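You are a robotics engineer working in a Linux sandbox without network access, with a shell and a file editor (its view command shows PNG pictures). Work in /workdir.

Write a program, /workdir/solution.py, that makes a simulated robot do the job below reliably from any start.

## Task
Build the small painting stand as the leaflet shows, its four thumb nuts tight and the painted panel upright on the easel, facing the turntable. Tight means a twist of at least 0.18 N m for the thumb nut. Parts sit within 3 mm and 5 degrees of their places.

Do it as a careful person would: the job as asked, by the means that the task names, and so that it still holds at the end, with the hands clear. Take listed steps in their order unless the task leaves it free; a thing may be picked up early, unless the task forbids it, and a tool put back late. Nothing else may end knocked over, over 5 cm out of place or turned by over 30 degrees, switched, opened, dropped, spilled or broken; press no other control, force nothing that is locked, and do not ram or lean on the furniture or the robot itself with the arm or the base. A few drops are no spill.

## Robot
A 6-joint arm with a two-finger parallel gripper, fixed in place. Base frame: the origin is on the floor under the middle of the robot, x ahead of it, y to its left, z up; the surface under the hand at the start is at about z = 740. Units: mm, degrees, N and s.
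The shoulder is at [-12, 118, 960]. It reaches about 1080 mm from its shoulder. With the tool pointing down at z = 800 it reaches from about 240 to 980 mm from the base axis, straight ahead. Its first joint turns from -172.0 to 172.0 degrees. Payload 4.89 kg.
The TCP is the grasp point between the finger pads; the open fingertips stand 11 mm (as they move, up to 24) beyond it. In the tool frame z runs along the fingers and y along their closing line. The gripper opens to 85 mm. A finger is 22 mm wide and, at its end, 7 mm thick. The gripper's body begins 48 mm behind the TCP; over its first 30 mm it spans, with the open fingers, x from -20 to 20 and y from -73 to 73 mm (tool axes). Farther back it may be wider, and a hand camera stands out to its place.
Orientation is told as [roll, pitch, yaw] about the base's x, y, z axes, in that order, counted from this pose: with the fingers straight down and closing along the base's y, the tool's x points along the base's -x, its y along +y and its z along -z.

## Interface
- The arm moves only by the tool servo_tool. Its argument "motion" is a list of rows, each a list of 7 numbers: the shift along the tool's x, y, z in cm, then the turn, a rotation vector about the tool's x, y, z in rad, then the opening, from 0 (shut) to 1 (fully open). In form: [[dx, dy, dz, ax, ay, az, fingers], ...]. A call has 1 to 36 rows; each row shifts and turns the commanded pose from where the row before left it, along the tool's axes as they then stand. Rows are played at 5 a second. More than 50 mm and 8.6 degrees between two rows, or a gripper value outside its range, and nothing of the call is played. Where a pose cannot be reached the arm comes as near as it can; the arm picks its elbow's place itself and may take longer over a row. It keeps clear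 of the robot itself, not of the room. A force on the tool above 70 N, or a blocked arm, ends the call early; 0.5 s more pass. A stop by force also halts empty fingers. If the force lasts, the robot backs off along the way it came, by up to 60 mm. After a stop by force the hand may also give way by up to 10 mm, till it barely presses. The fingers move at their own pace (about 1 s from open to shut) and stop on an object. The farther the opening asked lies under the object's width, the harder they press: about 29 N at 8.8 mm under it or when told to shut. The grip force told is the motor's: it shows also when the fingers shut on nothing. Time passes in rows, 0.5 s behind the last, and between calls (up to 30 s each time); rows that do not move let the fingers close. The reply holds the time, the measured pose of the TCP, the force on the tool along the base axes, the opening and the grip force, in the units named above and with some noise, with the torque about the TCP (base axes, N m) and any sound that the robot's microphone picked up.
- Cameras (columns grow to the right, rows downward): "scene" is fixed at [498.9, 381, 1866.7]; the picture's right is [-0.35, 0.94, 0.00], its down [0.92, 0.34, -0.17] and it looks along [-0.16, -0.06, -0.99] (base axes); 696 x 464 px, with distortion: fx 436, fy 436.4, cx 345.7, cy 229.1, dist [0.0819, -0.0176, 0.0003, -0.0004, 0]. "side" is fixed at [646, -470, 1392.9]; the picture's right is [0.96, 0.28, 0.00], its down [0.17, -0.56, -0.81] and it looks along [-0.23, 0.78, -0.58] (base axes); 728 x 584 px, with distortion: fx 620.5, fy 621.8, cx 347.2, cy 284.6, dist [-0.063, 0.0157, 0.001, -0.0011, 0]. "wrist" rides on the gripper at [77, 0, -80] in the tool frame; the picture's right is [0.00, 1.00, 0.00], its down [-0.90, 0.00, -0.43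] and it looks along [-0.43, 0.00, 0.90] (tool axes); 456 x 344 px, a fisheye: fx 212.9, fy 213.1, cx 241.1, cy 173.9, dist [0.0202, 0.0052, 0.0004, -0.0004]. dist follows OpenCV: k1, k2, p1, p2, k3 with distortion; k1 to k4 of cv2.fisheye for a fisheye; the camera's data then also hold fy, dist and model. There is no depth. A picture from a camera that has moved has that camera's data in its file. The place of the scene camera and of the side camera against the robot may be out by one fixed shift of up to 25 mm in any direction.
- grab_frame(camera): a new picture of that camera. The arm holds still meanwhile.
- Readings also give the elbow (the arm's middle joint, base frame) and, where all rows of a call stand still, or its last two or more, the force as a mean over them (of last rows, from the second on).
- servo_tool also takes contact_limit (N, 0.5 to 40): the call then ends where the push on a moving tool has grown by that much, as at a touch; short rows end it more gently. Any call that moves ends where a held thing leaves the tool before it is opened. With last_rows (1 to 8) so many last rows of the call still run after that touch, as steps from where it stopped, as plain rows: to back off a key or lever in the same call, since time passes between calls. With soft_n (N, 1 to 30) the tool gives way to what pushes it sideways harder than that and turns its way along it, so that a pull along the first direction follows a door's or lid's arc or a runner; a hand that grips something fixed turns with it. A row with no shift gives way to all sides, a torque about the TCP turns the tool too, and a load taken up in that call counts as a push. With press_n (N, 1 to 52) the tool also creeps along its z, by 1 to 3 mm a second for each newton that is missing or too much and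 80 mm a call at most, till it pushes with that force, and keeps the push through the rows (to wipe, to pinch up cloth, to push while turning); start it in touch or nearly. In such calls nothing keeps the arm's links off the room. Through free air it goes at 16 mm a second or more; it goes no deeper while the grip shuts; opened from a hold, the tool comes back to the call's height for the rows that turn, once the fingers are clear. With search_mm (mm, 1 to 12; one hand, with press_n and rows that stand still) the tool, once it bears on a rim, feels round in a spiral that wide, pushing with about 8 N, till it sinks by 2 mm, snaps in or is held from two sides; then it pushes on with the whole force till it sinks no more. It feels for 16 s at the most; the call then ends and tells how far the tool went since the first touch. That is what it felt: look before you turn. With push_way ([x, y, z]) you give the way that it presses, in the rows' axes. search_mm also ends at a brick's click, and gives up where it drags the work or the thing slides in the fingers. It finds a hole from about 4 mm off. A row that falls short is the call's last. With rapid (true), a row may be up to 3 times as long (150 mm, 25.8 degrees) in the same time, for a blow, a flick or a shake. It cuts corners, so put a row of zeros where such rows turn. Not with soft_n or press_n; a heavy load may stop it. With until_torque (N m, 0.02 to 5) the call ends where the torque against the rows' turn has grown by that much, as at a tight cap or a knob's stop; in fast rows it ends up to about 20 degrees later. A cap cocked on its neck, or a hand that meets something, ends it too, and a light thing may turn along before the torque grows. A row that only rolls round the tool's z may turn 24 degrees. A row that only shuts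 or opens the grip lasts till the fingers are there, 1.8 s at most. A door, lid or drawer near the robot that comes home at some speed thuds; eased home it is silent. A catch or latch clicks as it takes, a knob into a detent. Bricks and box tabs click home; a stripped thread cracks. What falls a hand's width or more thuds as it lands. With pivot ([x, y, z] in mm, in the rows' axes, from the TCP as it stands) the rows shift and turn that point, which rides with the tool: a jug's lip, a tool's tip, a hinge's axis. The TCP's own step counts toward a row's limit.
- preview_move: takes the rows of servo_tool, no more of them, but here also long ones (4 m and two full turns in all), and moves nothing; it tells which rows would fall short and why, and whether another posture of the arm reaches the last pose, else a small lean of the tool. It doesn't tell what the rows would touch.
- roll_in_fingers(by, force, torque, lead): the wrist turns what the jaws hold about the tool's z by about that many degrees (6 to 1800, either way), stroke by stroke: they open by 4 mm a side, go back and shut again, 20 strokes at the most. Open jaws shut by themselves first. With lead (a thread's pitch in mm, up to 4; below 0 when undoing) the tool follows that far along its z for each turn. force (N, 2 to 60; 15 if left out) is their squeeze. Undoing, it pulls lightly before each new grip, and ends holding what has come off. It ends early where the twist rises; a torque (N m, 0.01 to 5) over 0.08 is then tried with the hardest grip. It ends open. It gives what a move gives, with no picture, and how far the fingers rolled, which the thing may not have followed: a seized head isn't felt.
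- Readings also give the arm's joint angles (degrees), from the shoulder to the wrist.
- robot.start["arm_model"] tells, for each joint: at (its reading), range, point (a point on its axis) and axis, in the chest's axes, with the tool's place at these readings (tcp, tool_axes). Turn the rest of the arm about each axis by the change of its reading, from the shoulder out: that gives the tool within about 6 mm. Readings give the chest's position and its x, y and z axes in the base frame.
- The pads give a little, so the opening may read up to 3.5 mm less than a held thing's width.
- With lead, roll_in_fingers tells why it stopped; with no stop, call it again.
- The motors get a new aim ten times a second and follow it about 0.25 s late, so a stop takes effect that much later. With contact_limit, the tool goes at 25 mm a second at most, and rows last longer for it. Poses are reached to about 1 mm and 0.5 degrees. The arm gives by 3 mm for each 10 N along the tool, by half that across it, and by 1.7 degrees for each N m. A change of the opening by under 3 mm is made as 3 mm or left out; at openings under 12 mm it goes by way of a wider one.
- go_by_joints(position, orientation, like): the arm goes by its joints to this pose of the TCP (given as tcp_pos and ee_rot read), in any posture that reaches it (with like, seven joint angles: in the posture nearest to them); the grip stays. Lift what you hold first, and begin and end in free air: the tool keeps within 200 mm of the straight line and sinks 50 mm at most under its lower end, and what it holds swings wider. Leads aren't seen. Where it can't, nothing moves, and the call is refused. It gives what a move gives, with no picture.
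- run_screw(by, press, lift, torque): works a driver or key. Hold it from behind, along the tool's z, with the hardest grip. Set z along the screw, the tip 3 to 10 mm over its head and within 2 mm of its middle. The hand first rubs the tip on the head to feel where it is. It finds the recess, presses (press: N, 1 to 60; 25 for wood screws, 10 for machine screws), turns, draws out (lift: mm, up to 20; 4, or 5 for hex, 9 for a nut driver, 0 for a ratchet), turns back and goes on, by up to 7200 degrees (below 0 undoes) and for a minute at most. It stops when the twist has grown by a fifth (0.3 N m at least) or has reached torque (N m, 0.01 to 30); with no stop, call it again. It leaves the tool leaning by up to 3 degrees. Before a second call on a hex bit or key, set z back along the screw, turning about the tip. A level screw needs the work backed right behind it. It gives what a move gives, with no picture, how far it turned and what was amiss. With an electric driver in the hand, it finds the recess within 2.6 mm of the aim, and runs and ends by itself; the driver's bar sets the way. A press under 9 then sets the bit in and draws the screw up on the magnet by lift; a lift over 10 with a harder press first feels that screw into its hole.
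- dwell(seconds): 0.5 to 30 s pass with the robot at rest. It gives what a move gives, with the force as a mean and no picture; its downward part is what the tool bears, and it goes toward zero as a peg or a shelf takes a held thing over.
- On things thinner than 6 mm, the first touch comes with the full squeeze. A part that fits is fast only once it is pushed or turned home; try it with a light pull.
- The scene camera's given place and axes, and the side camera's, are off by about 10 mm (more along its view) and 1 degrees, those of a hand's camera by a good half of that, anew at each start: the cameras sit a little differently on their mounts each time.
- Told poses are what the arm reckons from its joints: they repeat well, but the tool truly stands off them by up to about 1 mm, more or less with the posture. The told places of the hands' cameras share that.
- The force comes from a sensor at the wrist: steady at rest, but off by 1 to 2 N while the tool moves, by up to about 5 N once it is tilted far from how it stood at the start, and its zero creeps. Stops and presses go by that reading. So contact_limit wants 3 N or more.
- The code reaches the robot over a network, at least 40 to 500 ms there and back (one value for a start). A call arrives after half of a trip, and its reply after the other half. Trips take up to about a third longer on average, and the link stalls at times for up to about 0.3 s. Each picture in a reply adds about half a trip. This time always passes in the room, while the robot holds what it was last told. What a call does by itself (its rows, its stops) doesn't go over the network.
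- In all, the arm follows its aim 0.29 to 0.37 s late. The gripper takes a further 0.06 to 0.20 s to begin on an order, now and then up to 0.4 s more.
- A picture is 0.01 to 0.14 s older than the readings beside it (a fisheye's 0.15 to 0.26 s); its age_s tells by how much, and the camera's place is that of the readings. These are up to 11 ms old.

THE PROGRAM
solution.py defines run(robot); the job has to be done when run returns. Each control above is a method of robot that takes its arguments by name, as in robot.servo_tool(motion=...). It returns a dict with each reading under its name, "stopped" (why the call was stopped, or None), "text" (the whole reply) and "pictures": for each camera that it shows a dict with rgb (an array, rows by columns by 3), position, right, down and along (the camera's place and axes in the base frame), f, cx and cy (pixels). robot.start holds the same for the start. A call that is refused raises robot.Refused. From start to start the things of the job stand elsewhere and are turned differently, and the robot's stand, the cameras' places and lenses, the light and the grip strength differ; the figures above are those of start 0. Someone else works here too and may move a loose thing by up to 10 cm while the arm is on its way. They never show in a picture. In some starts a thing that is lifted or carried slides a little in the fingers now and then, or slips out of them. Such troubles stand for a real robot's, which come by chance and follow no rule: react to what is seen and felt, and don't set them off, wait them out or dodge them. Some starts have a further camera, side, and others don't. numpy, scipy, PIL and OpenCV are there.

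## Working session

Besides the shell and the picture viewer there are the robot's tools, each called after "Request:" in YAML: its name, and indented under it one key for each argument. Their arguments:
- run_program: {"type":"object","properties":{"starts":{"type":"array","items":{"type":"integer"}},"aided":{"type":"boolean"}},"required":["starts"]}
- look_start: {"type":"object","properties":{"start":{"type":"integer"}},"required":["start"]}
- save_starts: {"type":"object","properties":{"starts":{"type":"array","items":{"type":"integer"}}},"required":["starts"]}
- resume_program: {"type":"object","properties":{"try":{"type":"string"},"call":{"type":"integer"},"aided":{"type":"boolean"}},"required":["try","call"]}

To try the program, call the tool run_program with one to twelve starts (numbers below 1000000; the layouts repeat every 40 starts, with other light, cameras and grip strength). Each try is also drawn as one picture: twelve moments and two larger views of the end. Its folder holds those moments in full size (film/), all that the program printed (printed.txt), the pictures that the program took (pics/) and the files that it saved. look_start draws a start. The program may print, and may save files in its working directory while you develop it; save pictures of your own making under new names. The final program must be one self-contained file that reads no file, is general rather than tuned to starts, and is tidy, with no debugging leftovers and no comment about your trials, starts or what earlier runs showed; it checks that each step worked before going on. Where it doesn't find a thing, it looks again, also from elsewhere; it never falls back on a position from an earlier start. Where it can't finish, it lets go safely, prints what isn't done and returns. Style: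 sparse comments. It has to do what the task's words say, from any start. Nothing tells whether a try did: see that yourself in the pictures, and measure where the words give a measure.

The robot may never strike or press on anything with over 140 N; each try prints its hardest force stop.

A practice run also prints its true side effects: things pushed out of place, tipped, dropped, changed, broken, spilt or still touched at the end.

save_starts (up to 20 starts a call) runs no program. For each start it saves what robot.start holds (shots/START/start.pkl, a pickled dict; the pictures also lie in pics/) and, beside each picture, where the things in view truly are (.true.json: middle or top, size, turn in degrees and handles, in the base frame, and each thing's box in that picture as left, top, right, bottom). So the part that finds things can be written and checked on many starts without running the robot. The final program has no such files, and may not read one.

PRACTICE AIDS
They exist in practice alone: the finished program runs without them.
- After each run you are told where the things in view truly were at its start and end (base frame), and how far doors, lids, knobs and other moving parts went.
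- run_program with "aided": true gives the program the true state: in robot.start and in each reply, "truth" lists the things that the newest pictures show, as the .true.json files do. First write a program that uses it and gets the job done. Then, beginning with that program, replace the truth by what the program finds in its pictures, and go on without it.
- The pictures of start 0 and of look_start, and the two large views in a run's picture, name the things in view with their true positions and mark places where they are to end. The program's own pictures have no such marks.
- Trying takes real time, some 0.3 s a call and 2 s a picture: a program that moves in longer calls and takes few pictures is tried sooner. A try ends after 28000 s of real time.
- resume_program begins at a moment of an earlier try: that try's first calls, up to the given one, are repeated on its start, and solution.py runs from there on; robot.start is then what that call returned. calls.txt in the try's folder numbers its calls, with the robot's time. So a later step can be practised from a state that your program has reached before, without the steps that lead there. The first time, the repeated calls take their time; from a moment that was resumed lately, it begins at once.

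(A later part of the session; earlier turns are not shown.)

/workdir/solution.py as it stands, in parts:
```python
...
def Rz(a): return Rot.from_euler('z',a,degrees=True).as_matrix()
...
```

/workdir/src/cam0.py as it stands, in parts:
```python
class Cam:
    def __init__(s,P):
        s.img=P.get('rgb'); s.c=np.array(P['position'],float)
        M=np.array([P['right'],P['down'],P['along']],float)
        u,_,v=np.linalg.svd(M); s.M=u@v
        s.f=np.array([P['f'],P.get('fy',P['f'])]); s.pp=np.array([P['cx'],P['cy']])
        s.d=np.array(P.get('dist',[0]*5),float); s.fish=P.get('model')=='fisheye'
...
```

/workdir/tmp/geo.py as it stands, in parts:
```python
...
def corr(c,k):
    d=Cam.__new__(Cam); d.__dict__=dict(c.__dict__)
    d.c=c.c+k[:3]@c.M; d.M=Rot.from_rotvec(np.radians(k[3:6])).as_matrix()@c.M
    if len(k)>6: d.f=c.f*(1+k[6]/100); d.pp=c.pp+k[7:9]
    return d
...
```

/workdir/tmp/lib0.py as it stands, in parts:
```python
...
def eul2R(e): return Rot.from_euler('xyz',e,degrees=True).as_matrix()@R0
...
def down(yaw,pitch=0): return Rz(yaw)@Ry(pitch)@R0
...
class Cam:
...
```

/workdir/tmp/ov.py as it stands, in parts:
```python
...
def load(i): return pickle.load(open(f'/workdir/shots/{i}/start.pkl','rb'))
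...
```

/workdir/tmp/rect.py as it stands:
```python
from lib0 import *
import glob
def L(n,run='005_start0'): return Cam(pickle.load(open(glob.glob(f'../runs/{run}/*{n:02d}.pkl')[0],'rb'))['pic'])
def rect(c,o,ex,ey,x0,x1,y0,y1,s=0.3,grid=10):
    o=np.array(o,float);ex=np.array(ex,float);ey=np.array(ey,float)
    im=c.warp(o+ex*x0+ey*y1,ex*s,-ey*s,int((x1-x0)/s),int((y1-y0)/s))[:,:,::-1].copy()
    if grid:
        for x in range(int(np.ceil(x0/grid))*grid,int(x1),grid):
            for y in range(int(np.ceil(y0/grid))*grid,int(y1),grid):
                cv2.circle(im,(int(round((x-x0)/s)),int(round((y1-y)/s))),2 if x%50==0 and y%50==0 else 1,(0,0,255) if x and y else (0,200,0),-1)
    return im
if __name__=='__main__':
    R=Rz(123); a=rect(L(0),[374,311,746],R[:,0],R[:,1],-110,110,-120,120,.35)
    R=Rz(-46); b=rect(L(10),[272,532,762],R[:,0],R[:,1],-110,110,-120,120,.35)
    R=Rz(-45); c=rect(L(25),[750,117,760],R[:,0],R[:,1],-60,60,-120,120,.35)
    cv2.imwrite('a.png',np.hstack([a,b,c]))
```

View /workdir/tmp/a.png

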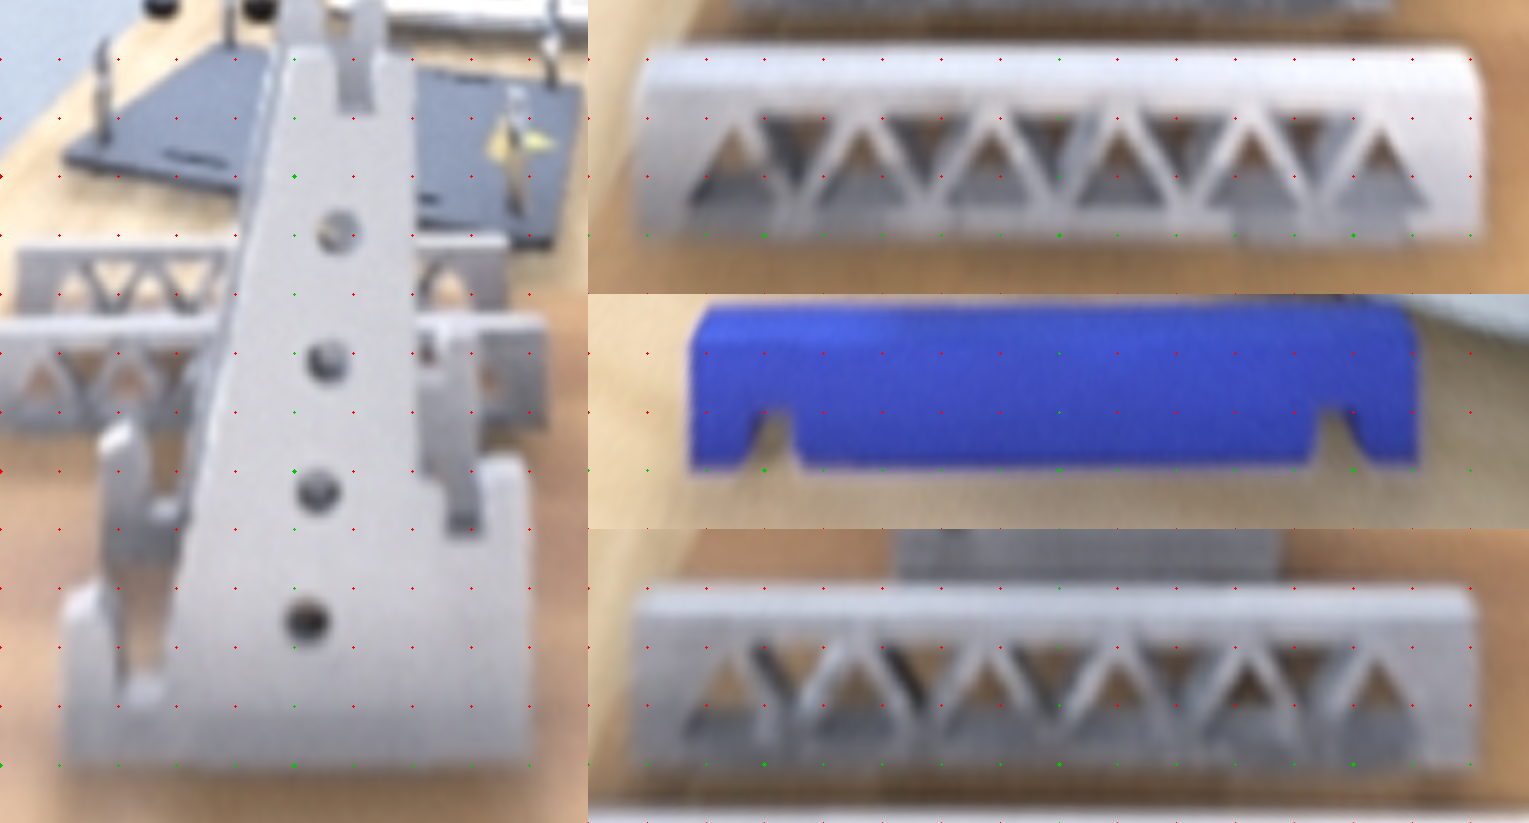

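```bash
cd /workdir/tmp; cat > r3.py <<'E'
from geo import *
ims=[]
for n,ax in (('gA1',1),('gA0.3',1),('gA0',1),('gB1',0),('gB0',0)):
    d=pickle.load(open(f'../runs/006_start0/{n}.pkl','rb')); c=Cam(d['pic']); R=down(16 if ax else 106)
    ax=1-ax
    ims.append(rect(c,[559.5,-150,1120.4],R[:,ax],-R[:,2],-130,130,-50,260,.5))
print(d['o'])
cv2.imwrite('a.png',np.vstack([np.hstack([ims[0],ims[1],ims[2]]),np.hstack([ims[3],ims[4],cv2.resize(d['pic']['rgb'][:,:,::-1],(520,620))])]))
d=pickle.load(open(f'../runs/006_start0/gw1.pkl','rb')); c=Cam(d['pic']); R=eul2R([-0.2, -0.1, 16.1])
print(R.T@(c.c-[559.5, -150.0, 1120.4]), c.M@R)
E
python3 r3.py
```

```text
{'stopped': None, 'text': 'taken', 'taken': ''}
[ 78.19692124  -0.15076606 -80.13656331] [[-2.16255329e-03  9.99996781e-01 -1.32744466e-03]
 [-9.01654350e-01 -2.52393724e-03 -4.32450070e-01]
 [-4.32452028e-01  2.61699929e-04  9.01656906e-01]]
```

View /workdir/tmp/a.png

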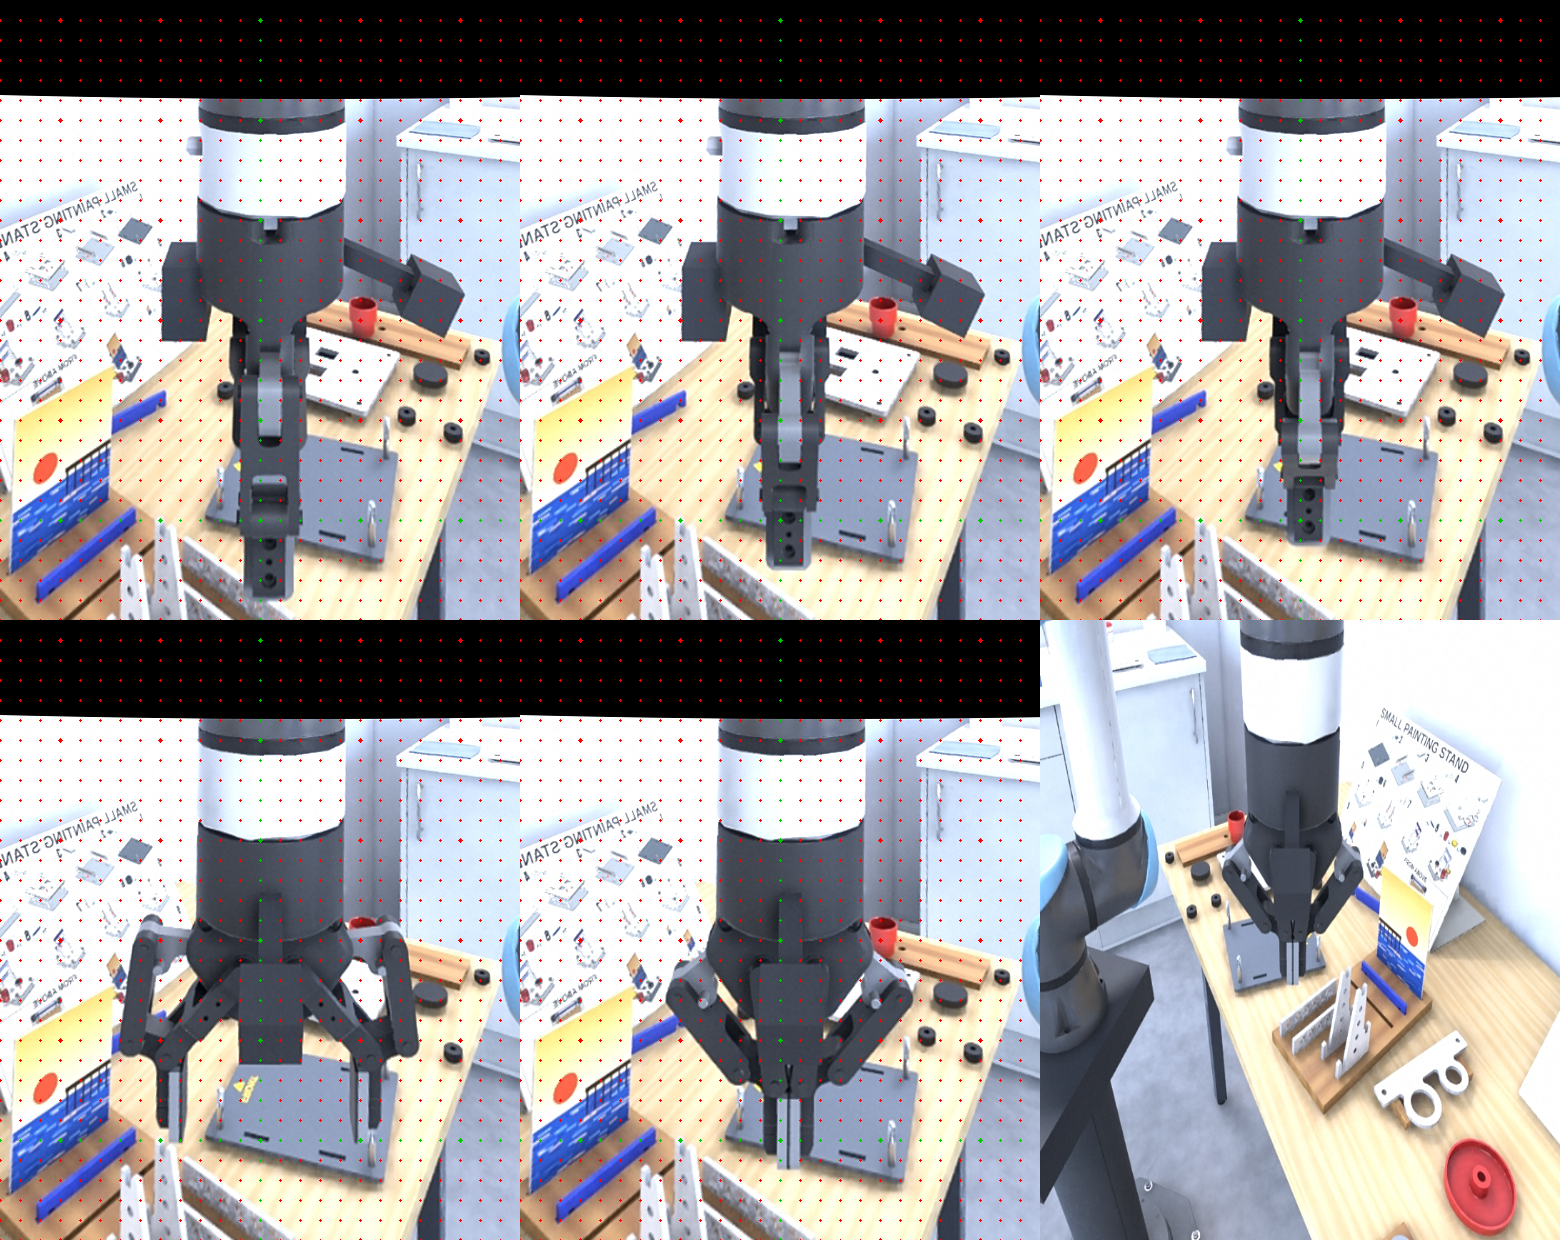

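```bash
cd /workdir
cat > src/a_geom.py <<'E'
"""Builds the small painting stand: finds each part with the hand camera, fits it and checks it."""
import itertools

import cv2
import numpy as np
from scipy.optimize import least_squares
from scipy.spatial.transform import Rotation

X, Y, Z = np.eye(3)


# ---------------------------------------------------------------- geometry

def unit(v):
    return v / (np.linalg.norm(v, axis=-1, keepdims=True) + 1e-12)


def turn(axis, degrees):
    return cv2.Rodrigues(np.asarray(axis, float) * np.radians(degrees))[0]


def pose(p=(0, 0, 0), R=None):
    T = np.eye(4)
    T[:3, 3] = p
    if R is not None:
        T[:3, :3] = R
    return T


def level(x, y, z, yaw=0.0):
    return pose((x, y, z), turn(Z, yaw))


def inv(T):
    return pose(-T[:3, :3].T @ T[:3, 3], T[:3, :3].T)


def apply(T, P):
    return np.asarray(P, float) @ T[:3, :3].T + T[:3, 3]


def shifted(T, d):
    return pose(T[:3, 3] + d, T[:3, :3])


def from_twist(v):
    return pose(v[:3], turn(v[3:6], 1))


def to_twist(T):
    return np.r_[T[:3, 3], Rotation.from_matrix(T[:3, :3]).as_rotvec(degrees=True)]


def between(A, B, s):
    return A @ from_twist(to_twist(inv(A) @ B) * s)


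def angle(a, b):
    return np.degrees(np.arccos(np.clip(unit(a) @ unit(b), -1, 1)))


def wrap(degrees):
    return (degrees + 180) % 360 - 180


def heading(v):
    return np.degrees(np.arctan2(v[1], v[0]))


def aligning(a, b):
    """The smallest rotation that takes direction a to direction b."""
    axis = np.cross(a, b)
    if np.linalg.norm(axis) < 1e-6:
        axis = np.cross(a, X if abs(a[0]) < 0.9 else Y)
    return turn(unit(axis), angle(a, b))


def levelled(T):
    return pose(T[:3, 3], aligning(T[:3, 2], Z) @ T[:3, :3])


def rectangle(x, y, hx, hy):
    return [(x - hx, y - hy), (x + hx, y - hy), (x + hx, y + hy), (x - hx, y + hy)]


def arc(x, y, r, start=0, end=360):
    count = int(abs(end - start) / 360 * max(16, 2 * r)) + 1
    a = np.radians(np.linspace(start, end, count, endpoint=abs(end - start) < 360))
    return list(zip(x + r * np.cos(a), y + r * np.sin(a)))


def rounded(hx, hy, r):
    return (arc(hx - r, hy - r, r, 0, 90) + arc(r - hx, hy - r, r, 90, 180)
            + arc(r - hx, r - hy, r, 180, 270) + arc(hx - r, r - hy, r, 270, 360))


def ray_span(origins, rays, low, high):
    """Where rays enter and leave a box, as fractions of their length."""
    safe = np.where(np.abs(rays) < 1e-9, 1e-9, rays)
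    a, b = (low - origins) / safe, (high - origins) / safe
    return np.maximum(np.minimum(a, b).max(-1), 0), np.minimum(np.maximum(a, b).min(-1), 1)


# ---------------------------------------------------------------- solids

class Section:
    """Signed distance to a flat outline with holes."""

    def __init__(self, loops):
        outline = np.array(loops[0], float)
        self.cell = max(0.25, np.ptp(outline, axis=0).max() / 600)
        self.low, self.high = outline.min(0) - 12, outline.max(0) + 12
        mask = np.zeros(((self.high - self.low) / self.cell).astype(int)[::-1] + 2, np.uint8)
        cv2.fillPoly(mask, [np.round((np.array(l) - self.low) / self.cell).astype(np.int32) for l in loops], 1)
        self.grid = self.cell * (cv2.distanceTransform(1 - mask, cv2.DIST_L2, 5)
                                 - cv2.distanceTransform(mask, cv2.DIST_L2, 5) + mask)

    def distance(self, q):
        near = np.clip(q, self.low, self.high)
        i = np.round((near - self.low) / self.cell).astype(int)
        return self.grid[i[..., 1], i[..., 0]] + np.linalg.norm(q - near, axis=-1)


class Solid:
    """Edges carry a point, a tangent and the normals of the two faces that meet there."""
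    round = False
    face_edges = False

    def finish(self, P, T, A, B):
        self.P, self.T, self.A, self.B = (np.vstack(v) for v in (P, T, A, B))
        self.low, self.high = self.P.min(0) - 0.2, self.P.max(0) + 0.2
        self.middle = (self.low + self.high) / 2
        self.radius = np.linalg.norm(self.P - self.middle, axis=1).max()

    def edges(self, eye, outline=False):
        """Edge points facing the eye, their tangents and the way out of the solid."""
        a, b = (((eye - self.P) * N).sum(1) > 0 for N in (self.A, self.B))
        keep = a & self.main if self.face_edges and not outline else a != b
        return self.P[keep], self.T[keep], np.where(a[:, None], self.B, self.A)[keep]

    def hides(self, P, eye):
        rays = eye - P
        start, end = ray_span(P, rays, self.low, self.high)
        hit = end > start
        s = start[hit, None] + (end - start)[hit, None] * np.linspace(0.02, 0.98, 25)
        hit[hit] = (self.distance(P[hit, None] + s[..., None] * rays[hit, None]) < -0.4).any(1)
        return hit


class Plate(Solid):
    """An outline with holes, drawn out from w0 to w1; axes names where its u, v and w point."""

    def __init__(self, loops, w0, w1, axes=(X, Y, Z), face_edges=False, step=2.5):
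        self.section, self.axes = Section(loops), np.array(axes)
        self.mid, self.half, self.face_edges = (w0 + w1) / 2, (w1 - w0) / 2, face_edges
        P, T, A, B, main = [], [], [], [], []

        def add(points, t, a, b, on_face):
            for store, v in zip((P, T, A, B), (points, t, a, b)):
                store.append(np.broadcast_to(v, points.shape) @ self.axes)
            main.extend([on_face] * len(points))

        for k, loop in enumerate(loops):
            loop = np.array(loop, float)
            if (cv2.contourArea(loop.astype(np.float32), True) > 0) != (k == 0):
                loop = loop[::-1]
            loop = np.c_[loop, np.zeros(len(loop))]
            sides = np.roll(loop, -1, 0) - loop
            normals = np.cross(unit(sides), Z)
            for i, (p, side) in enumerate(zip(loop, sides)):
                count = max(1, round(np.linalg.norm(side) / step))
                line = p + side * (np.arange(count)[:, None] + 0.5) / count
                add(line + w1 * Z, unit(side), Z, normals[i], True)
                add(line + w0 * Z, unit(side), -Z, normals[i], True)
                if np.cross(normals[i - 1], normals[i])[2] > 0.5:
                    across = np.linspace(w0, w1, max(7, int((w1 - w0) / step)))[1:-1, None]
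                    add(p + across * Z, Z, normals[i - 1], normals[i], False)
        self.main = np.array(main)
        self.finish(P, T, A, B)

    def distance(self, P):
        q = P @ self.axes.T
        a, b = self.section.distance(q[..., :2]), np.abs(q[..., 2] - self.mid) - self.half
        return np.minimum(np.maximum(a, b), 0) + np.hypot(np.maximum(a, 0), np.maximum(b, 0))


class Turned(Solid):
    """A profile of (radius, height) points, counter-clockwise, turned about z."""
    round = True

    def __init__(self, profile):
        self.section = Section([[(r or -9, z) for r, z in profile]])
        self.profile = np.array(profile, float)
        sides = unit(np.roll(self.profile, -1, 0) - self.profile)
        self.normals = np.c_[sides[:, 1], -sides[:, 0]]
        P, T, A, B = [], [], [], []
        for (r, z), n, m in zip(self.profile, np.roll(self.normals, 1, 0), self.normals):
            if r > 0 and n[0] * m[1] - n[1] * m[0] > 0.1:
                out = np.array([(x, y, 0) for x, y in arc(0, 0, 3 * r)]) / (3 * r)
                out = out[::1 if r < 14 else 2]
                P.append(r * out + z * Z)
                T.append(np.cross(Z, out))
                A.append(n[0] * out + n[1] * Z)
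                B.append(m[0] * out + m[1] * Z)
        self.finish(P, T, A, B)

    def edges(self, eye, outline=False):
        found = [super().edges(eye)]
        reach, way = np.hypot(*eye[:2]) + 1e-9, np.arctan2(eye[1], eye[0])
        for p, q, n in zip(self.profile, np.roll(self.profile, -1, 0), self.normals):
            cos = (p[0] * n[0] - (eye[2] - p[1]) * n[1]) / (reach * n[0]) if n[0] > 0.3 else 1
            if abs(cos) < 1:
                count = max(1, int(np.linalg.norm(q - p) / 2))
                line = p + (q - p) * (np.arange(count)[:, None] + 0.5) / count
                for a in way + np.arccos(cos) * np.array([1, -1]):
                    frame = np.array([(np.cos(a), np.sin(a), 0), Z])
                    found.append([line @ frame] + [np.tile(v @ frame, (count, 1)) for v in (unit(q - p), n)])
        return [np.vstack(v) for v in zip(*found)]

    def distance(self, P):
        return self.section.distance(np.stack([np.hypot(P[..., 0], P[..., 1]), P[..., 2]], -1))


def block(hx, hy, z0, z1, x=0, y=0):
    return Plate([rectangle(x, y, hx, hy)], z0, z1, face_edges=True, step=5)
E
cat > src/b_parts.py <<'E'


# ---------------------------------------------------------------- the kit
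# The stand's frame lies on top of the base plate, with its front towards -y.

CORNERS = [(sx * 70, sy * 90) for sx in (1, -1) for sy in (1, -1)]
RIB_TOP, DECK_TOP, RING_TOP, STUD_TOP = 26, 34, 40, 53
CHEEK_Y = 61.0

RIB_WEB = ([[(c - 8, 5), (c + 8, 5), (c, 19)] for c in range(-55, 56, 22)]
           + [[(c - 8, 21), (c + 8, 21), (c, 7)] for c in range(-44, 45, 22)])
RIB_OUTLINE = [(-72, 0), (-60, 0), (-60, -5), (-30, -5), (-30, 0), (30, 0), (30, -5), (60, -5), (60, 0),
               (72, 0), (72, 26), (-72, 26)]
CHEEK_OUTLINE = [(-40, 0), (-16, 0), (-16, -12), (24, -12), (24, 0), (40, 0), (40, 48), (39, 50), (33.5, 50),
                 (32.3, 48), (32.3, 39), (25.7, 39), (25.7, 48), (24.5, 50), (20, 50), (20, 120), (14.5, 120),
                 (13.3, 118), (13.3, 110), (6.7, 110), (6.7, 118), (5.5, 120), (0, 120), (-23, 10), (-30, 10),
                 (-30, 27), (-32, 30), (-38, 30), (-40, 27)]
BAR_OUTLINE = [(-62, 0), (-53.5, 0), (-51.3, 4), (-51.3, 10), (-44.7, 10), (-44.7, 4), (-42.5, 0), (42.5, 0),
               (44.7, 4), (44.7, 10), (51.3, 10), (51.3, 4), (53.5, 0), (62, 0), (62, 22), (-62, 22)]
RING_OUTLINE = ([(-16, -102), (15, -102), (15, -66), (18, -63), (22, -62)] + arc(46, -40, 32, -132, 132)
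                + [(20, -18), (15, -14), (15, 13), (19, 16)] + arc(40, 40, 26, -128, 128)
                + [(19, 63), (15, 67), (15, 102), (-16, 102)])

SHAPES = {
    'base': Plate([rounded(85, 105, 6)] + [rectangle(x, y / 2, 3.3, 15.5) for x, y in CORNERS],
                  -8, 0, face_edges=True),
    'deck': Plate([rounded(85, 105, 6), arc(0, -58, 6.4)] + [arc(x, y, 4.6) for x, y in CORNERS]
                  + [rectangle(s * 26, 2, 14, 18) for s in (1, -1)]
                  + [rectangle(s * 48, 65, 3.3, 20.5) for s in (1, -1)], -8, 0, face_edges=True),
    'ring': Plate([RING_OUTLINE, arc(0, 90, 4.6), arc(0, -90, 4.6), arc(46, -40, 21.5), arc(40, 40, 15.4)],
                  -6, 0, face_edges=True),
    'rib': Plate([RIB_OUTLINE], -3, 3, (Y, Z, X)),
    'cheek': Plate([CHEEK_OUTLINE], -3, 3, (Y, Z, X)),
    'bar': Plate([BAR_OUTLINE], -3, 3, (X, Z, -Y)),
    'panel': Plate([rectangle(0, 89, 63.5, 89)], -2, 2, (X, Z, -Y)),
    'nut': Turned([(4, 0), (12.8, 0), (12.8, 16), (4, 16)]),
    'cup': Turned([(0, 0), (19, 0), (21, 3), (21, 22), (25, 24), (25, 52), (23, 52), (23, 25), (19, 23), (19, 3),
                   (0, 3)]),
    'dish': Turned([(0, 0), (14, 0), (15, 2), (15, 7), (26, 7), (26, 19), (23, 19), (23, 10), (0, 10)]),
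    'turntable': Turned([(0, 0), (6, 0), (6, 8), (27, 8), (27, 20), (0, 20)]),
    'stud': Turned([(0, 0), (4, 0), (4, STUD_TOP), (0, STUD_TOP)]),
    'rack': Plate([rectangle(0, 0, 78, 152)] + [rectangle(0, y, 62.5, 3.3) for y in (40, 80)], -18, 0,
                  face_edges=True, step=4),
}
E
cd tmp; cat > r4.py <<'E'
from geo import *
k=np.array([3.94,.81,-10.28,.56,-.16,.42])
C=lambda n:corr(L(n),k)
R=Rz(-36); Z=np.array([0,0,1.])
o=np.array([584,210,758])+R[:,0]*13
a=rect(C(27),o,R[:,0],R[:,1],-100,100,-190,180,.45)
b=rect(C(28),o,R[:,0],R[:,1],-100,100,-190,180,.45)
c=rect(C(8),[140,620,752],Rz(-45)[:,0],Rz(-45)[:,1],-80,80,-190,180,.45)
d=rect(C(18),[140,620,752],Rz(-45)[:,0],Rz(-45)[:,1],-80,80,-190,180,.45)
cv2.imwrite('b.png',np.hstack([a,b,c,d]))
E
python3 r4.py
```

```text
(no output)
```

View /workdir/tmp/b.png

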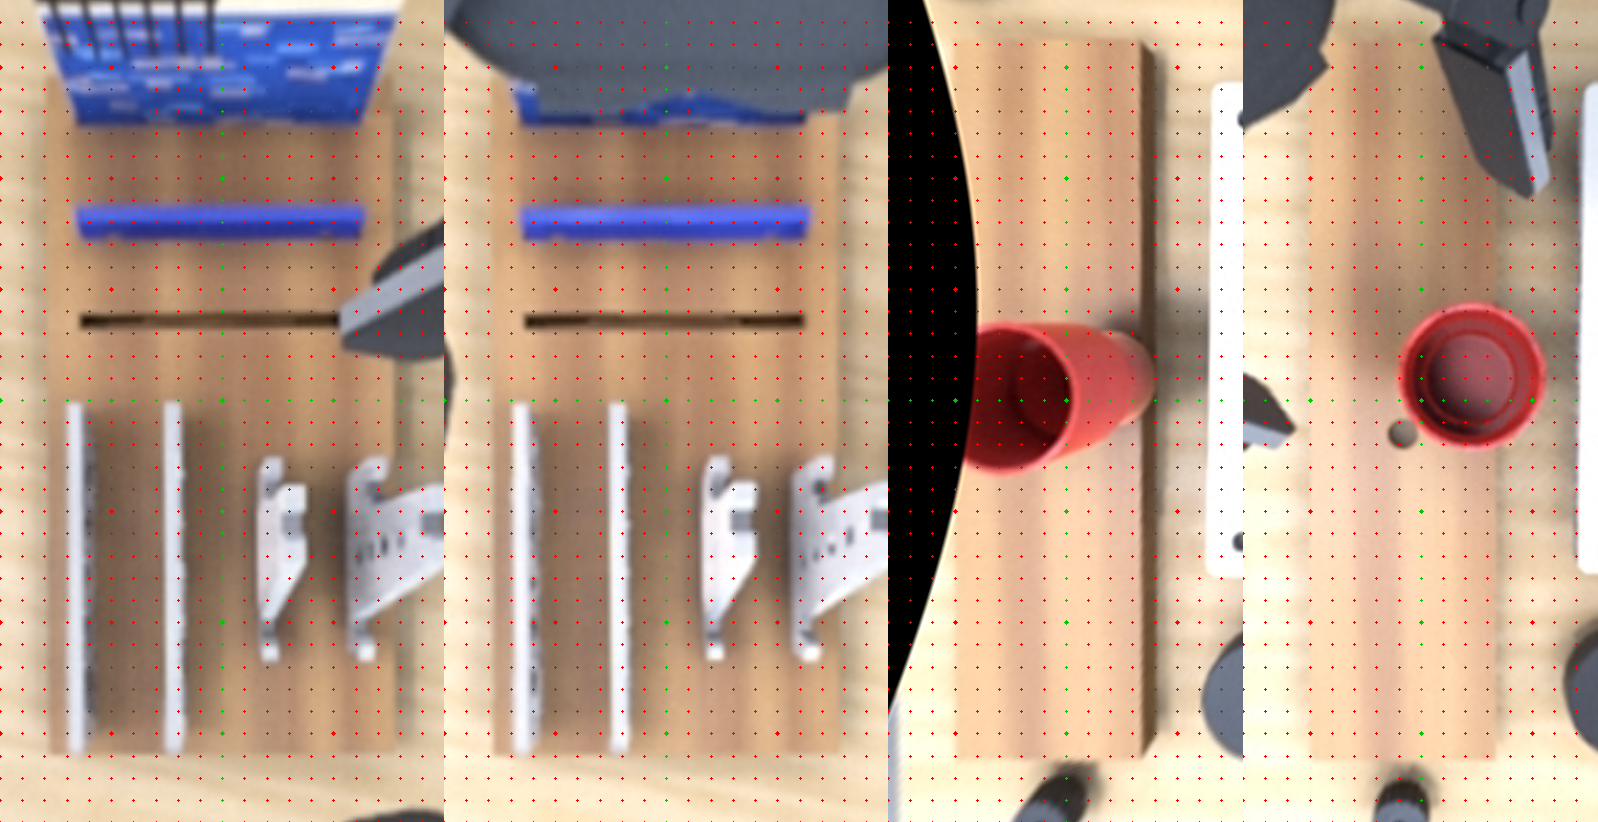

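```bash
cd /workdir; cat > src/c_hand.py <<'E'


# ---------------------------------------------------------------- the robot's own body

DOWN = np.diag([-1.0, 1.0, -1.0])
FULL_OPEN = 85.0


def tip_reach(opening):
    return np.interp(opening, (0, 10, 25, 40, 54, 70, 85), (24.1, 24.3, 23.9, 22.6, 20.4, 16.4, 10.9))


def finger_boxes(opening):
    """The fingers and the palm as (low, high) boxes in the tool frame."""
    w, tip, spread = opening / 2, tip_reach(opening), opening / FULL_OPEN
    joint, knuckle = w + 23 + 8 * spread, 62 + 7 * spread
    side = [(11, w, w + 7.5, tip - 8, tip), (11, w, w + 13.5, tip - 40, tip - 8),
            (17, w, joint, tip - 54, tip - 38)]
    for s in (0.25, 0.5, 0.75, 1):
        outer, z = joint + s * (knuckle - joint), tip - 46 - s * (42 + 14 * spread)
        side.append((19, max(0, w * (1 - s) - 8), outer, z - 10, z + 9))
    boxes = [((-x, y0, z0), (x, y1, z1)) for x, y0, y1, z0, z1 in side]
    boxes += [((-x, -y1, z0), (x, -y0, z1)) for x, y0, y1, z0, z1 in side]
    return np.array(boxes + [((-20, -50, -95), (20, 50, -48))], float)


def box_skin(low, high, step=6):
    axes = [np.linspace(a, b, int((b - a) / step) + 2) for a, b in zip(low, high)]
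    P = np.stack(np.meshgrid(*axes), -1).reshape(-1, 3)
    return P[(np.isclose(P, low) | np.isclose(P, high)).any(1)]


HAND_BODY = np.vstack([box_skin((66, -16, -118), (100, 16, -78)), box_skin((35, -7, -132), (75, 7, -108)),
                       box_skin((-57, -22, -132), (-33, 22, -82)),
                       [(x, y, z) for x, y in arc(0, 0, 39) for z in range(-85, -200, -10)]])
HAND_SKINS = {}


def hand_skin(opening):
    key = round(opening)
    if key not in HAND_SKINS:
        HAND_SKINS[key] = np.vstack([box_skin(*box) for box in finger_boxes(key)] + [HAND_BODY])
    return HAND_SKINS[key]


def tool_pose(tcp, yaw, lean=0.0):
    """The hand pointing down, its camera behind it as seen along yaw; lean swings the fingers forward."""
    return pose(tcp, turn(Z, yaw) @ turn(Y, -lean) @ DOWN)


class Linkage:
    """Joint angles and wrist places for a tool pose, in the posture that the arm starts in."""

    def __init__(self, start):
        model = start['arm_model']
        p = np.array(model['point'], float)
        side = np.array(model['axis'][1], float)
        self.foot = p[0] + start['chest position']
        self.upper, self.fore = (np.linalg.norm(d - (d @ side) * side) for d in (p[3] - p[1], p[4] - p[3]))
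        self.offset, self.wrist_offset = (p[5] - p[0]) @ side, (p[5] - p[4]) @ side
        self.wrist = abs((p[6] - p[5]) @ model['axis'][5])
        self.hand = (np.array(model['tcp']) - p[5]) @ model['axis'][6]
        self.limits = np.array(model['range'], float)[[0, 1, 3, 4, 5, 6]]

    def solve(self, T):
        """Returns (joint angles, points along the wrist and forearm), or None where out of reach."""
        along = T[:3, 2]
        w3 = T[:3, 3] - self.hand * along - self.foot
        radius = np.hypot(*w3[:2])
        if radius < self.offset + 60:
            return None
        q1 = heading(w3) - np.degrees(np.arcsin(self.offset / radius))
        out, side = turn(Z, q1).T[:2]
        q5 = angle(side, along)
        axis = unit(np.cross(along, side))
        w2 = w3 - self.wrist * axis
        r, h = w2 @ out, w2[2]
        cos = (r * r + h * h - self.upper ** 2 - self.fore ** 2) / (2 * self.upper * self.fore)
        if not -1 < cos < np.cos(np.radians(14)) or not 22 < q5 < 158:
            return None
        q3 = np.arccos(cos)
        q2 = np.arctan2(r, h) - np.arctan2(self.fore * np.sin(q3), self.upper + self.fore * np.cos(q3))
        q4 = q2 + q3 + np.arctan2(axis[2], axis @ out)
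        q6 = np.arctan2(np.cross(axis, -T[:3, 0]) @ along, axis @ -T[:3, 0])
        q = np.r_[q1, np.degrees([q2, q3, q4]), q5, np.degrees(q6)]
        if (q < self.limits[:, 0] + 4).any() or (q > self.limits[:, 1] - 4).any():
            return None
        w1 = w2 - self.wrist_offset * side
        elbow = self.upper * (np.sin(q2) * out + np.cos(q2) * Z)
        links = [w3, w3 - 30 * along, w2, w2 - 30 * axis, (w1 + w2) / 2, w1, w1 - 30 * side]
        return q, self.foot + np.array(links + [w1 + (elbow - w1) * s for s in (0.2, 0.4, 0.6)])
E
cat > src/d_vision.py <<'E'


# ---------------------------------------------------------------- pictures

WOOD = np.array([215.0, 195.0, 155.0])
COLOURS = {'base': 'steel', 'deck': 'pale', 'ring': 'pale', 'rib': 'metal', 'cheek': 'metal', 'bar': 'blue',
           'panel': 'paint', 'nut': 'dark', 'turntable': 'dark', 'cup': 'red', 'dish': 'yellow', 'rack': 'brown',
           'board': 'brown', 'leaflet': 'pale'}


def ramp(value, low, high):
    return np.clip((value - low) / (high - low), 0, 1)


def wood_gain(rgb):
    """Per-channel gain that brings the table top to its usual colour, or None if little of it shows."""
    r, g, b = rgb[::2, ::2].reshape(-1, 3).T.astype(float) + 1
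    wood = (g / r > 0.84) & (g / r < 1.01) & (b / g > 0.6) & (b / g < 0.93) & (g > 90) & (r < 254)
    return WOOD / np.median(np.c_[r, g, b][wood], axis=0) if wood.sum() > 600 else None


def colour_maps(rgb, gain):
    """How well each pixel fits each of the kit's colours, from 0 to 1."""
    r, g, b = np.moveaxis(cv2.GaussianBlur(rgb.astype(np.float32), (0, 0), 0.6) * gain + 4, -1, 0)
    burnt = ramp(rgb.min(-1).astype(np.float32), 235, 250)
    top, cool = np.maximum(np.maximum(r, g), b), b / r
    grey = ramp(cool, 0.82, 0.96) * ramp(cool, 1.75, 1.5)
    maps = {'blue': ramp(b / np.maximum(r, g), 1.35, 1.8) * ramp(b, 45, 70),
            'red': ramp(r / g, 1.45, 1.9) * ramp(b / g, 0.6, 0.8),
            'yellow': ramp(g / b, 1.45, 1.9) * ramp(g / r, 0.7, 0.8) * ramp(g, 90, 130),
            'dark': ramp(top, 135, 95) * ramp(cool, 0.7, 0.88) * ramp(cool, 1.75, 1.5),
            'steel': ramp(cool, 0.95, 1.1) * ramp(cool, 1.8, 1.55) * ramp(g, 205, 170) * ramp(g, 45, 65),
            'pale': np.maximum(grey * ramp(g, 145, 180), burnt),
            'metal': np.maximum(grey * ramp(g, 70, 100), burnt),
            'brown': ramp(g / r, 0.87, 0.82) * ramp(g / r, 0.55, 0.62) * ramp(b / g, 0.95, 0.88)}
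    maps['paint'] = np.maximum.reduce([maps['blue'], maps['yellow'], maps['pale']])
    maps['wood'] = ramp(cool, 0.92, 0.84) * ramp(g / r, 0.83, 0.87) * ramp(g / b, 1.6, 1.45) * ramp(g, 80, 110)
    return {name: m.astype(np.float32) for name, m in maps.items()}


def sample(image, uv):
    uv = uv.astype(np.float32)
    return cv2.remap(image, uv[..., 0], uv[..., 1], cv2.INTER_LINEAR, borderMode=cv2.BORDER_REPLICATE)


class Mount:
    """What is known of the hand camera: its told place on the tool, the fix to that, the colour gain."""

    def __init__(self, told):
        self.told, self.fix, self.doubt, self.gain = told, np.eye(4), 9.0, np.ones(3)


def camera_pose(picture):
    u, _, v = np.linalg.svd(np.array([picture[k] for k in ('right', 'down', 'along')], float).T)
    return pose(picture['position'], u @ v)


class View:
    """One picture of the hand's fisheye camera."""

    def __init__(self, picture, mount, opening):
        self.mount, self.opening, self.rgb = mount, opening, picture['rgb']
        self.told = camera_pose(picture)
        self.tool = self.told @ inv(mount.told)
        self.focal, self.centre = np.array([picture['f'], picture['fy']]), np.array([picture['cx'], picture['cy']])
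        self.bend = np.r_[np.array(picture['dist'], float)[::-1], 1]
        gain = wood_gain(self.rgb)
        if gain is not None:
            mount.gain = gain
        self.maps = colour_maps(self.rgb, mount.gain)
        self.light = cv2.GaussianBlur((self.rgb.astype(np.float32) / 255) ** 2.2, (0, 0), 0.5)

    @property
    def camera(self):
        return self.told @ self.mount.fix

    def project(self, P, camera=None):
        q = apply(inv(self.camera if camera is None else camera), P)
        r = np.hypot(q[..., 0], q[..., 1]) + 1e-9
        t = np.arctan2(r, q[..., 2])
        return q[..., :2] * (t * np.polyval(self.bend, t * t) / r)[..., None] * self.focal + self.centre

    def ray(self, uv):
        m = (uv - self.centre) / self.focal
        r = t = np.linalg.norm(m, axis=-1, keepdims=True) + 1e-9
        for _ in range(6):
            t = r / np.polyval(self.bend, t * t)
        return np.concatenate([m / r * np.sin(t), np.cos(t)], -1) @ self.camera[:3, :3].T

    def shows(self, P, others=()):
        """Which points lie in the picture and aren't behind the fingers or the other (shape, pose) things."""
        uv, eye = self.project(P), self.camera[:3, 3]
        height, width = self.rgb.shape[:2]
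        seen = ((uv > 3).all(1) & (uv[:, 0] < width - 4) & (uv[:, 1] < height - 4)
                & (np.linalg.norm(uv - self.centre, axis=1) < 1.08 * self.focal[0]))
        to_tool = inv(self.tool)
        local = apply(to_tool, P)
        boxes = finger_boxes(self.opening) + np.array([-1, 1])[:, None] * self.mount.doubt
        start, end = ray_span(local[:, None], (apply(to_tool, eye) - local)[:, None], boxes[:, 0], boxes[:, 1])
        seen &= ~(end > start).any(1)
        for shape, T in others:
            seen[seen] = ~shape.hides(apply(inv(T), P[seen]), apply(inv(T), eye))
        return seen

    def match(self, kind, T, reach, others=()):
        """Looks across each visible edge of the model for the edge in the picture, up to reach pixels away."""
        shape, rough = SHAPES[kind], reach > 3
        P, along, out = shape.edges(apply(inv(T), self.camera[:3, 3]))
        seen = self.shows(apply(T, P), [(shape, T), *others])
        P, along, out = P[seen], along[seen], out[seen]
        if not len(P):
            return Matches(self, P, *np.zeros((2, 0, 2)), *np.zeros((3, 0)))
        uv = self.project(apply(T, P))
        t = unit(self.project(apply(T, P + 0.1 * along)) - uv)
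        n = np.c_[-t[:, 1], t[:, 0]]
        n *= np.where(((self.project(apply(T, P + 0.1 * out)) - uv) * n).sum(1) < 0, -1, 1)[:, None]
        s = np.arange(-reach - 3, reach + 3.1, 0.5)
        line = uv[:, None] + s[:, None] * n[:, None]
        own = sample(self.maps[COLOURS[kind]], line)
        s = s[5:-5]
        step = (own[:, :-10] + own[:, 2:-8] + own[:, 3:-7] - own[:, 7:-3] - own[:, 8:-2] - own[:, 10:]) / 3
        if rough:
            strength = contrast = np.maximum(step, 0)
            rank = strength
        else:
            light = sum(sample(self.light, line + k * t[:, None]) for k in (-0.8, 0, 0.8))
            strength = np.linalg.norm(light[:, 6:-4] - light[:, 4:-6], axis=2)
            contrast = 2.5 * strength / (np.linalg.norm(light[:, 5:-5], axis=2) + 0.15)
            rank = np.sqrt(contrast) * (0.4 + np.clip(step, -0.3, 1))
        peak = np.zeros_like(rank, bool)
        peak[:, 1:-1] = (strength[:, 1:-1] >= strength[:, 2:]) & (strength[:, 1:-1] > strength[:, :-2])
        k = np.argmax(peak * rank * np.exp(-0.5 * (s / (1.2 * reach)) ** 2), axis=1).clip(1, len(s) - 2)
        i = np.arange(len(k))
        a, b, c = strength[i, k - 1], strength[i, k], strength[i, k + 1]
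        off = s[k] + 0.5 * np.clip(0.5 * (a - c) / np.minimum(a - 2 * b + c, -1e-6), -1, 1)
        weight = peak[i, k] * ramp(contrast[i, k], 0.12, 0.5)
        return Matches(self, P, uv + off[:, None] * n, n, weight, off, step[:, len(s) // 2])


class Matches:
    def __init__(self, view, P, uv, normal, weight, off, step):
        self.view, self.P, self.uv, self.normal = view, P, uv, normal
        self.weight, self.off, self.step = weight, off, step

    def errors(self, T, camera=None):
        return ((self.view.project(apply(T, self.P), camera) - self.uv) * self.normal).sum(1)


def descend(errors, weight, x, sigma, scale, rounds=3):
    """Robust Gauss-Newton steps on x, which is held towards zero with the spread sigma."""
    hold = 1 / np.maximum(np.asarray(sigma, float), 1e-3) ** 2
    for _ in range(rounds):
        r = errors(x)
        J = np.stack([(errors(x + 1e-3 * e) - r) / 1e-3 for e in np.eye(len(x))], 1)
        w = weight / (1 + (r / scale) ** 2) / max(0.6, 1.5 * scale) ** 2
        x = x - np.linalg.solve(J.T @ (J * w[:, None]) + np.diag(hold), J.T @ (w * r) + hold * x)
    return x


def agreement(matches):
    """The share of the model's edges that the pictures bear out, by sharp edges and by colour."""
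    count = sum(len(m.P) for m in matches)
    if count < 8:
        return 0.0, 0.0
    return (sum((np.sqrt(m.weight) * ramp(np.abs(m.off), 1.3, 0.6)).sum() for m in matches) / count,
            sum(m.step.sum() for m in matches) / count)


class Fit:
    """Moves a model until its edges lie on those in the views; sigma is its freedom in the frame about."""

    def __init__(self, kind, T, views, sigma, reaches=(3, 2, 1.5), others=(), about=None):
        about = pose(apply(T, SHAPES[kind].middle)) if about is None else about
        rest, x = inv(about) @ T, np.zeros(6)

        def placed(v):
            return about @ from_twist(v) @ rest

        for reach in reaches:
            matches = [view.match(kind, placed(x), reach, others) for view in views]
            weight = np.concatenate([m.weight for m in matches])
            x = descend(lambda v: np.concatenate([m.errors(placed(v)) for m in matches]), weight, x, sigma,
                        reach / 4)
        self.kind, self.pose, self.change = kind, placed(x), x
        self.matches = [view.match(kind, self.pose, 1.5, others) for view in views]
        self.count = sum(len(m.P) for m in self.matches)
        self.edge, self.colour = agreement(self.matches)
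        self.score = (self.edge + self.colour) / 2


def calibrate(mount, bodies, views):
    """Finds the camera's true place on the hand from level (kind, pose, views) bodies; returns their poses."""
    free = np.array([30, 30, 30, 0, 0, 10.0])

    def unpack(v):
        return from_twist(v[:6]), [T @ from_twist(v[6 * k + 6:6 * k + 12]) for k, (_, T, _) in enumerate(bodies)]

    def errors(v):
        fix, poses = unpack(v)
        return np.concatenate([m.errors(poses[k], m.view.told @ fix) for k, m in matches])

    x, sigma = np.zeros(6 + 6 * len(bodies)), np.r_[[8] * 3, [0.8] * 3, np.tile(free, len(bodies))]
    matches = []
    for k, (kind, T, its_views) in enumerate(bodies):
        for view in its_views:
            fit = Fit(kind, T, [view], (15, 15, 15, 1.5, 1.5, 5), (16, 12, 8, 5, 3, 2))
            if fit.edge > 0.5:
                matches.append((k, fit.matches[0]))
    for scale, reach in ((5, 0), (2, 0), (0.7, 0), (0.5, 2.5), (0.4, 1.5)):
        if reach:
            mount.fix, poses = unpack(x)
            mount.doubt = 2.0
            matches = [(k, view.match(kind, poses[k], reach)) for k, (kind, _, its) in enumerate(bodies)
                       for view in its]
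        x = descend(errors, np.concatenate([m.weight for _, m in matches]), x, sigma, scale, 4)
    mount.fix, poses = unpack(x)
    return poses, agreement([m for _, m in matches])[0]
E
cat > tmp/dev.py <<'E'
import pickle,glob,sys,os,json
src=''.join(open(f).read() for f in sorted(glob.glob('/workdir/src/[a-y]_*.py')))
exec(compile(src,'lib','exec'),globals())
np.set_printoptions(suppress=True,precision=2,linewidth=170)
def mount0():
    s=pickle.load(open('/workdir/shots/0/start.pkl','rb'))
    T=pose(s['tcp_pos'],Rotation.from_euler('xyz',s['ee_rot'],degrees=True).as_matrix()@DOWN)
    return Mount(inv(T)@camera_pose(s['pictures']['wrist']))
def P6(T):
    e=Rotation.from_matrix(T[:3,:3]).as_euler('xyz',degrees=True); return np.r_[T[:3,3],e].round(2)
def draw(view,items,k=3,crop=None,raw=False):
    im=cv2.resize(view.rgb[:,:,::-1],None,fx=k,fy=k,interpolation=cv2.INTER_CUBIC)
    pts=[]
    for kind,T in items:
        m=view.match(kind,T,1.5,[(SHAPES[a],b) for a,b in items if b is not T])
        if not len(m.P): continue
        uv=view.project(apply(T,m.P)); pts.append(uv)
        for u,w,o in zip(uv,m.weight,m.off):
            if not raw: cv2.circle(im,tuple(np.round(((u+.5)*k-.5)*16).astype(int).tolist()),14,(0,200,0) if w>0.2 and abs(o)<.8 else (0,0,255),-1,cv2.LINE_AA,4)
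    if crop and pts:
        c=(np.vstack(pts).min(0)+np.vstack(pts).max(0))/2*k
        im=cv2.getRectSubPix(im,crop,(float(c[0]),float(c[1])))
    return im
def sheet(ims,cols,name='/workdir/tmp/a.png'):
    ims=list(ims)
    while len(ims)%cols: ims.append(ims[0]*0)
    cv2.imwrite(name,np.vstack([np.hstack(ims[i:i+cols]) for i in range(0,len(ims),cols)]))
E
cd tmp; cat > t1.py <<'E'
from dev import *
import time
m=mount0()
V={n:View(pickle.load(open(glob.glob(f'../runs/005_start0/*{n:02d}.pkl')[0],'rb'))['pic'],m,85) for n in range(32)}
t=time.time()
poses,q=calibrate(m,[('deck',level(275,529,762,-44),[V[i] for i in (8,11,12)]),('base',level(374,314,751,125),[V[i] for i in (0,3,6)])],None)
print(time.time()-t,q,to_twist(m.fix),[P6(p) for p in poses])
poses,q=calibrate(m,[('deck',level(275,529,762,-44),[V[i] for i in range(8,15)]),('base',level(374,314,751,125),[V[i] for i in (0,1,2,3,6,7)])],None)
print(time.time()-t,q,to_twist(m.fix),[P6(p) for p in poses])
np.save('fix0.npy',m.fix)
for i in range(8,15):
    f=Fit('deck',poses[0],[V[i]],(3,3,3,0,0,3)); print(i,f.change,round(f.edge,2),round(f.colour,2))
for i in range(0,8):
    f=Fit('base',poses[1],[V[i]],(3,3,3,0,0,3)); print(i,f.change,round(f.edge,2),round(f.colour,2))
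S=(5,5,5,2,2,5);RR=(8,5,3,2,1.5)
ims=[]
for kind,T,vs in (('ring',level(727.5,139,760,-45),(24,25,26)),('rack',level(591,197,758,-36),(27,28,31)),('rib',level(499,173,758,-36),(27,28,29)),('rib',level(532,150,758,-36),(27,28,29)),('cheek',level(568,131,758,-36),(27,28,29)),('cheek',level(600,108,758,-36),(27,30,31)),
  ('bar',level(579,497,740,-28),(23,3,22)),('bar',level(639,264,751,-36),(27,28,31)),('panel',pose((662,297,745),turn(Z,-36)@turn(X,-3)),(27,31,29)),('nut',level(433,520,740),(21,22,13)),('cup',level(163,612,752),(17,18,14)),('dish',level(255,809,740),(19,20,8)),('turntable',level(114,464,740),(15,16,9))):
    f=Fit(kind,T,[V[i] for i in vs],S,RR); print(kind,P6(f.pose),f.count,round(f.edge,2),round(f.colour,2))
    if kind in('nut','cup','dish','turntable','cheek','rib'): ims+=[draw(V[i],[(kind,f.pose)],4,(400,360)) for i in vs[:2]]
sheet(ims,4)
E
python3 t1.py
```

```text
0.9387083053588867 0.961157411366902 [  4.09   0.72 -10.06  -0.6    0.12   0.11] [array([270.58, 532.21, 761.99,   0.  ,   0.  , -46.34]), array([373.49, 310.86, 751.21,  -0.  ,   0.  , 122.12])]
3.2515580654144287 0.9601397544555813 [  3.96   0.57 -10.18  -0.64   0.15  -0.1 ] [array([270.56, 532.23, 762.16,   0.  ,   0.  , -46.13]), array([373.52, 310.81, 751.2 ,  -0.  ,  -0.  , 122.34])]
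8 [ 0.24  0.23  0.34  0.   -0.   -0.01] 0.98 0.9
9 [-0.07 -0.01  0.13  0.   -0.   -0.03] 0.99 0.87
10 [-0.02  0.22 -0.04  0.   -0.   -0.  ] 0.98 0.91
11 [-0.02 -0.24  0.16  0.   -0.    0.  ] 0.99 0.83
12 [-0.08 -0.11 -0.32  0.   -0.    0.04] 1.0 0.94
13 [-0.06  0.07 -0.18 -0.   -0.    0.01] 1.0 0.89
14 [-0.06 -0.2   0.23  0.    0.   -0.03] 0.98 0.67
0 [ 0.03 -0.04 -0.    0.   -0.   -0.  ] 0.93 0.64
1 [ 0.04 -0.16  0.12  0.   -0.    0.03] 0.93 0.71
2 [-0.13 -0.17 -0.13 -0.   -0.    0.01] 0.93 0.63
3 [ 0.03  0.15 -0.01 -0.   -0.    0.01] 0.92 0.66
4 [-0.09 -0.06 -0.11  0.   -0.    0.05] 0.92 0.61
5 [-0.19 -0.16  0.24  0.   -0.    0.02] 0.94 0.69
6 [-0.09  0.13  0.36  0.   -0.   -0.03] 0.94 0.72
7 [-0.08  0.11 -0.26  0.    0.   -0.1 ] 0.89 0.76
ring [727.6  139.27 760.29   0.27  -0.   -45.66] 1062 0.96 0.84
rack [590.95 198.06 760.38  -0.25   0.86 -35.74] 978 0.61 0.4
rib [498.91 173.11 757.93   0.07  -0.15 -36.21] 462 0.66 0.72
rib [530.35 149.94 758.23   0.3    1.75 -35.93] 460 0.87 0.71
cheek [567.08 130.74 757.05  -0.44  -0.14 -35.58] 629 0.73 0.56
cheek [600.22 107.55 759.36  -0.2   -0.53 -35.26] 634 0.68 0.54
bar [578.51 497.06 740.38   0.56   0.84 -27.43] 319 0.94 0.77
bar [639.87 265.34 752.56   7.25   0.17 -36.11] 353 0.92 0.81
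panel [667.86 303.93 745.58   2.6    0.17 -35.66] 585 0.6 0.07
nut [432.28 520.5  739.9    0.49  -2.06   0.99] 312 0.79 0.58
cup [162.76 612.41 752.57   1.01  -0.71   1.63] 426 0.63 0.52
dish [254.62 810.64 738.81   1.94  -0.69  -4.02] 314 0.53 0.55
turntable [112.48 464.43 738.93   1.69  -0.51  -0.73] 270 0.87 0.42
```

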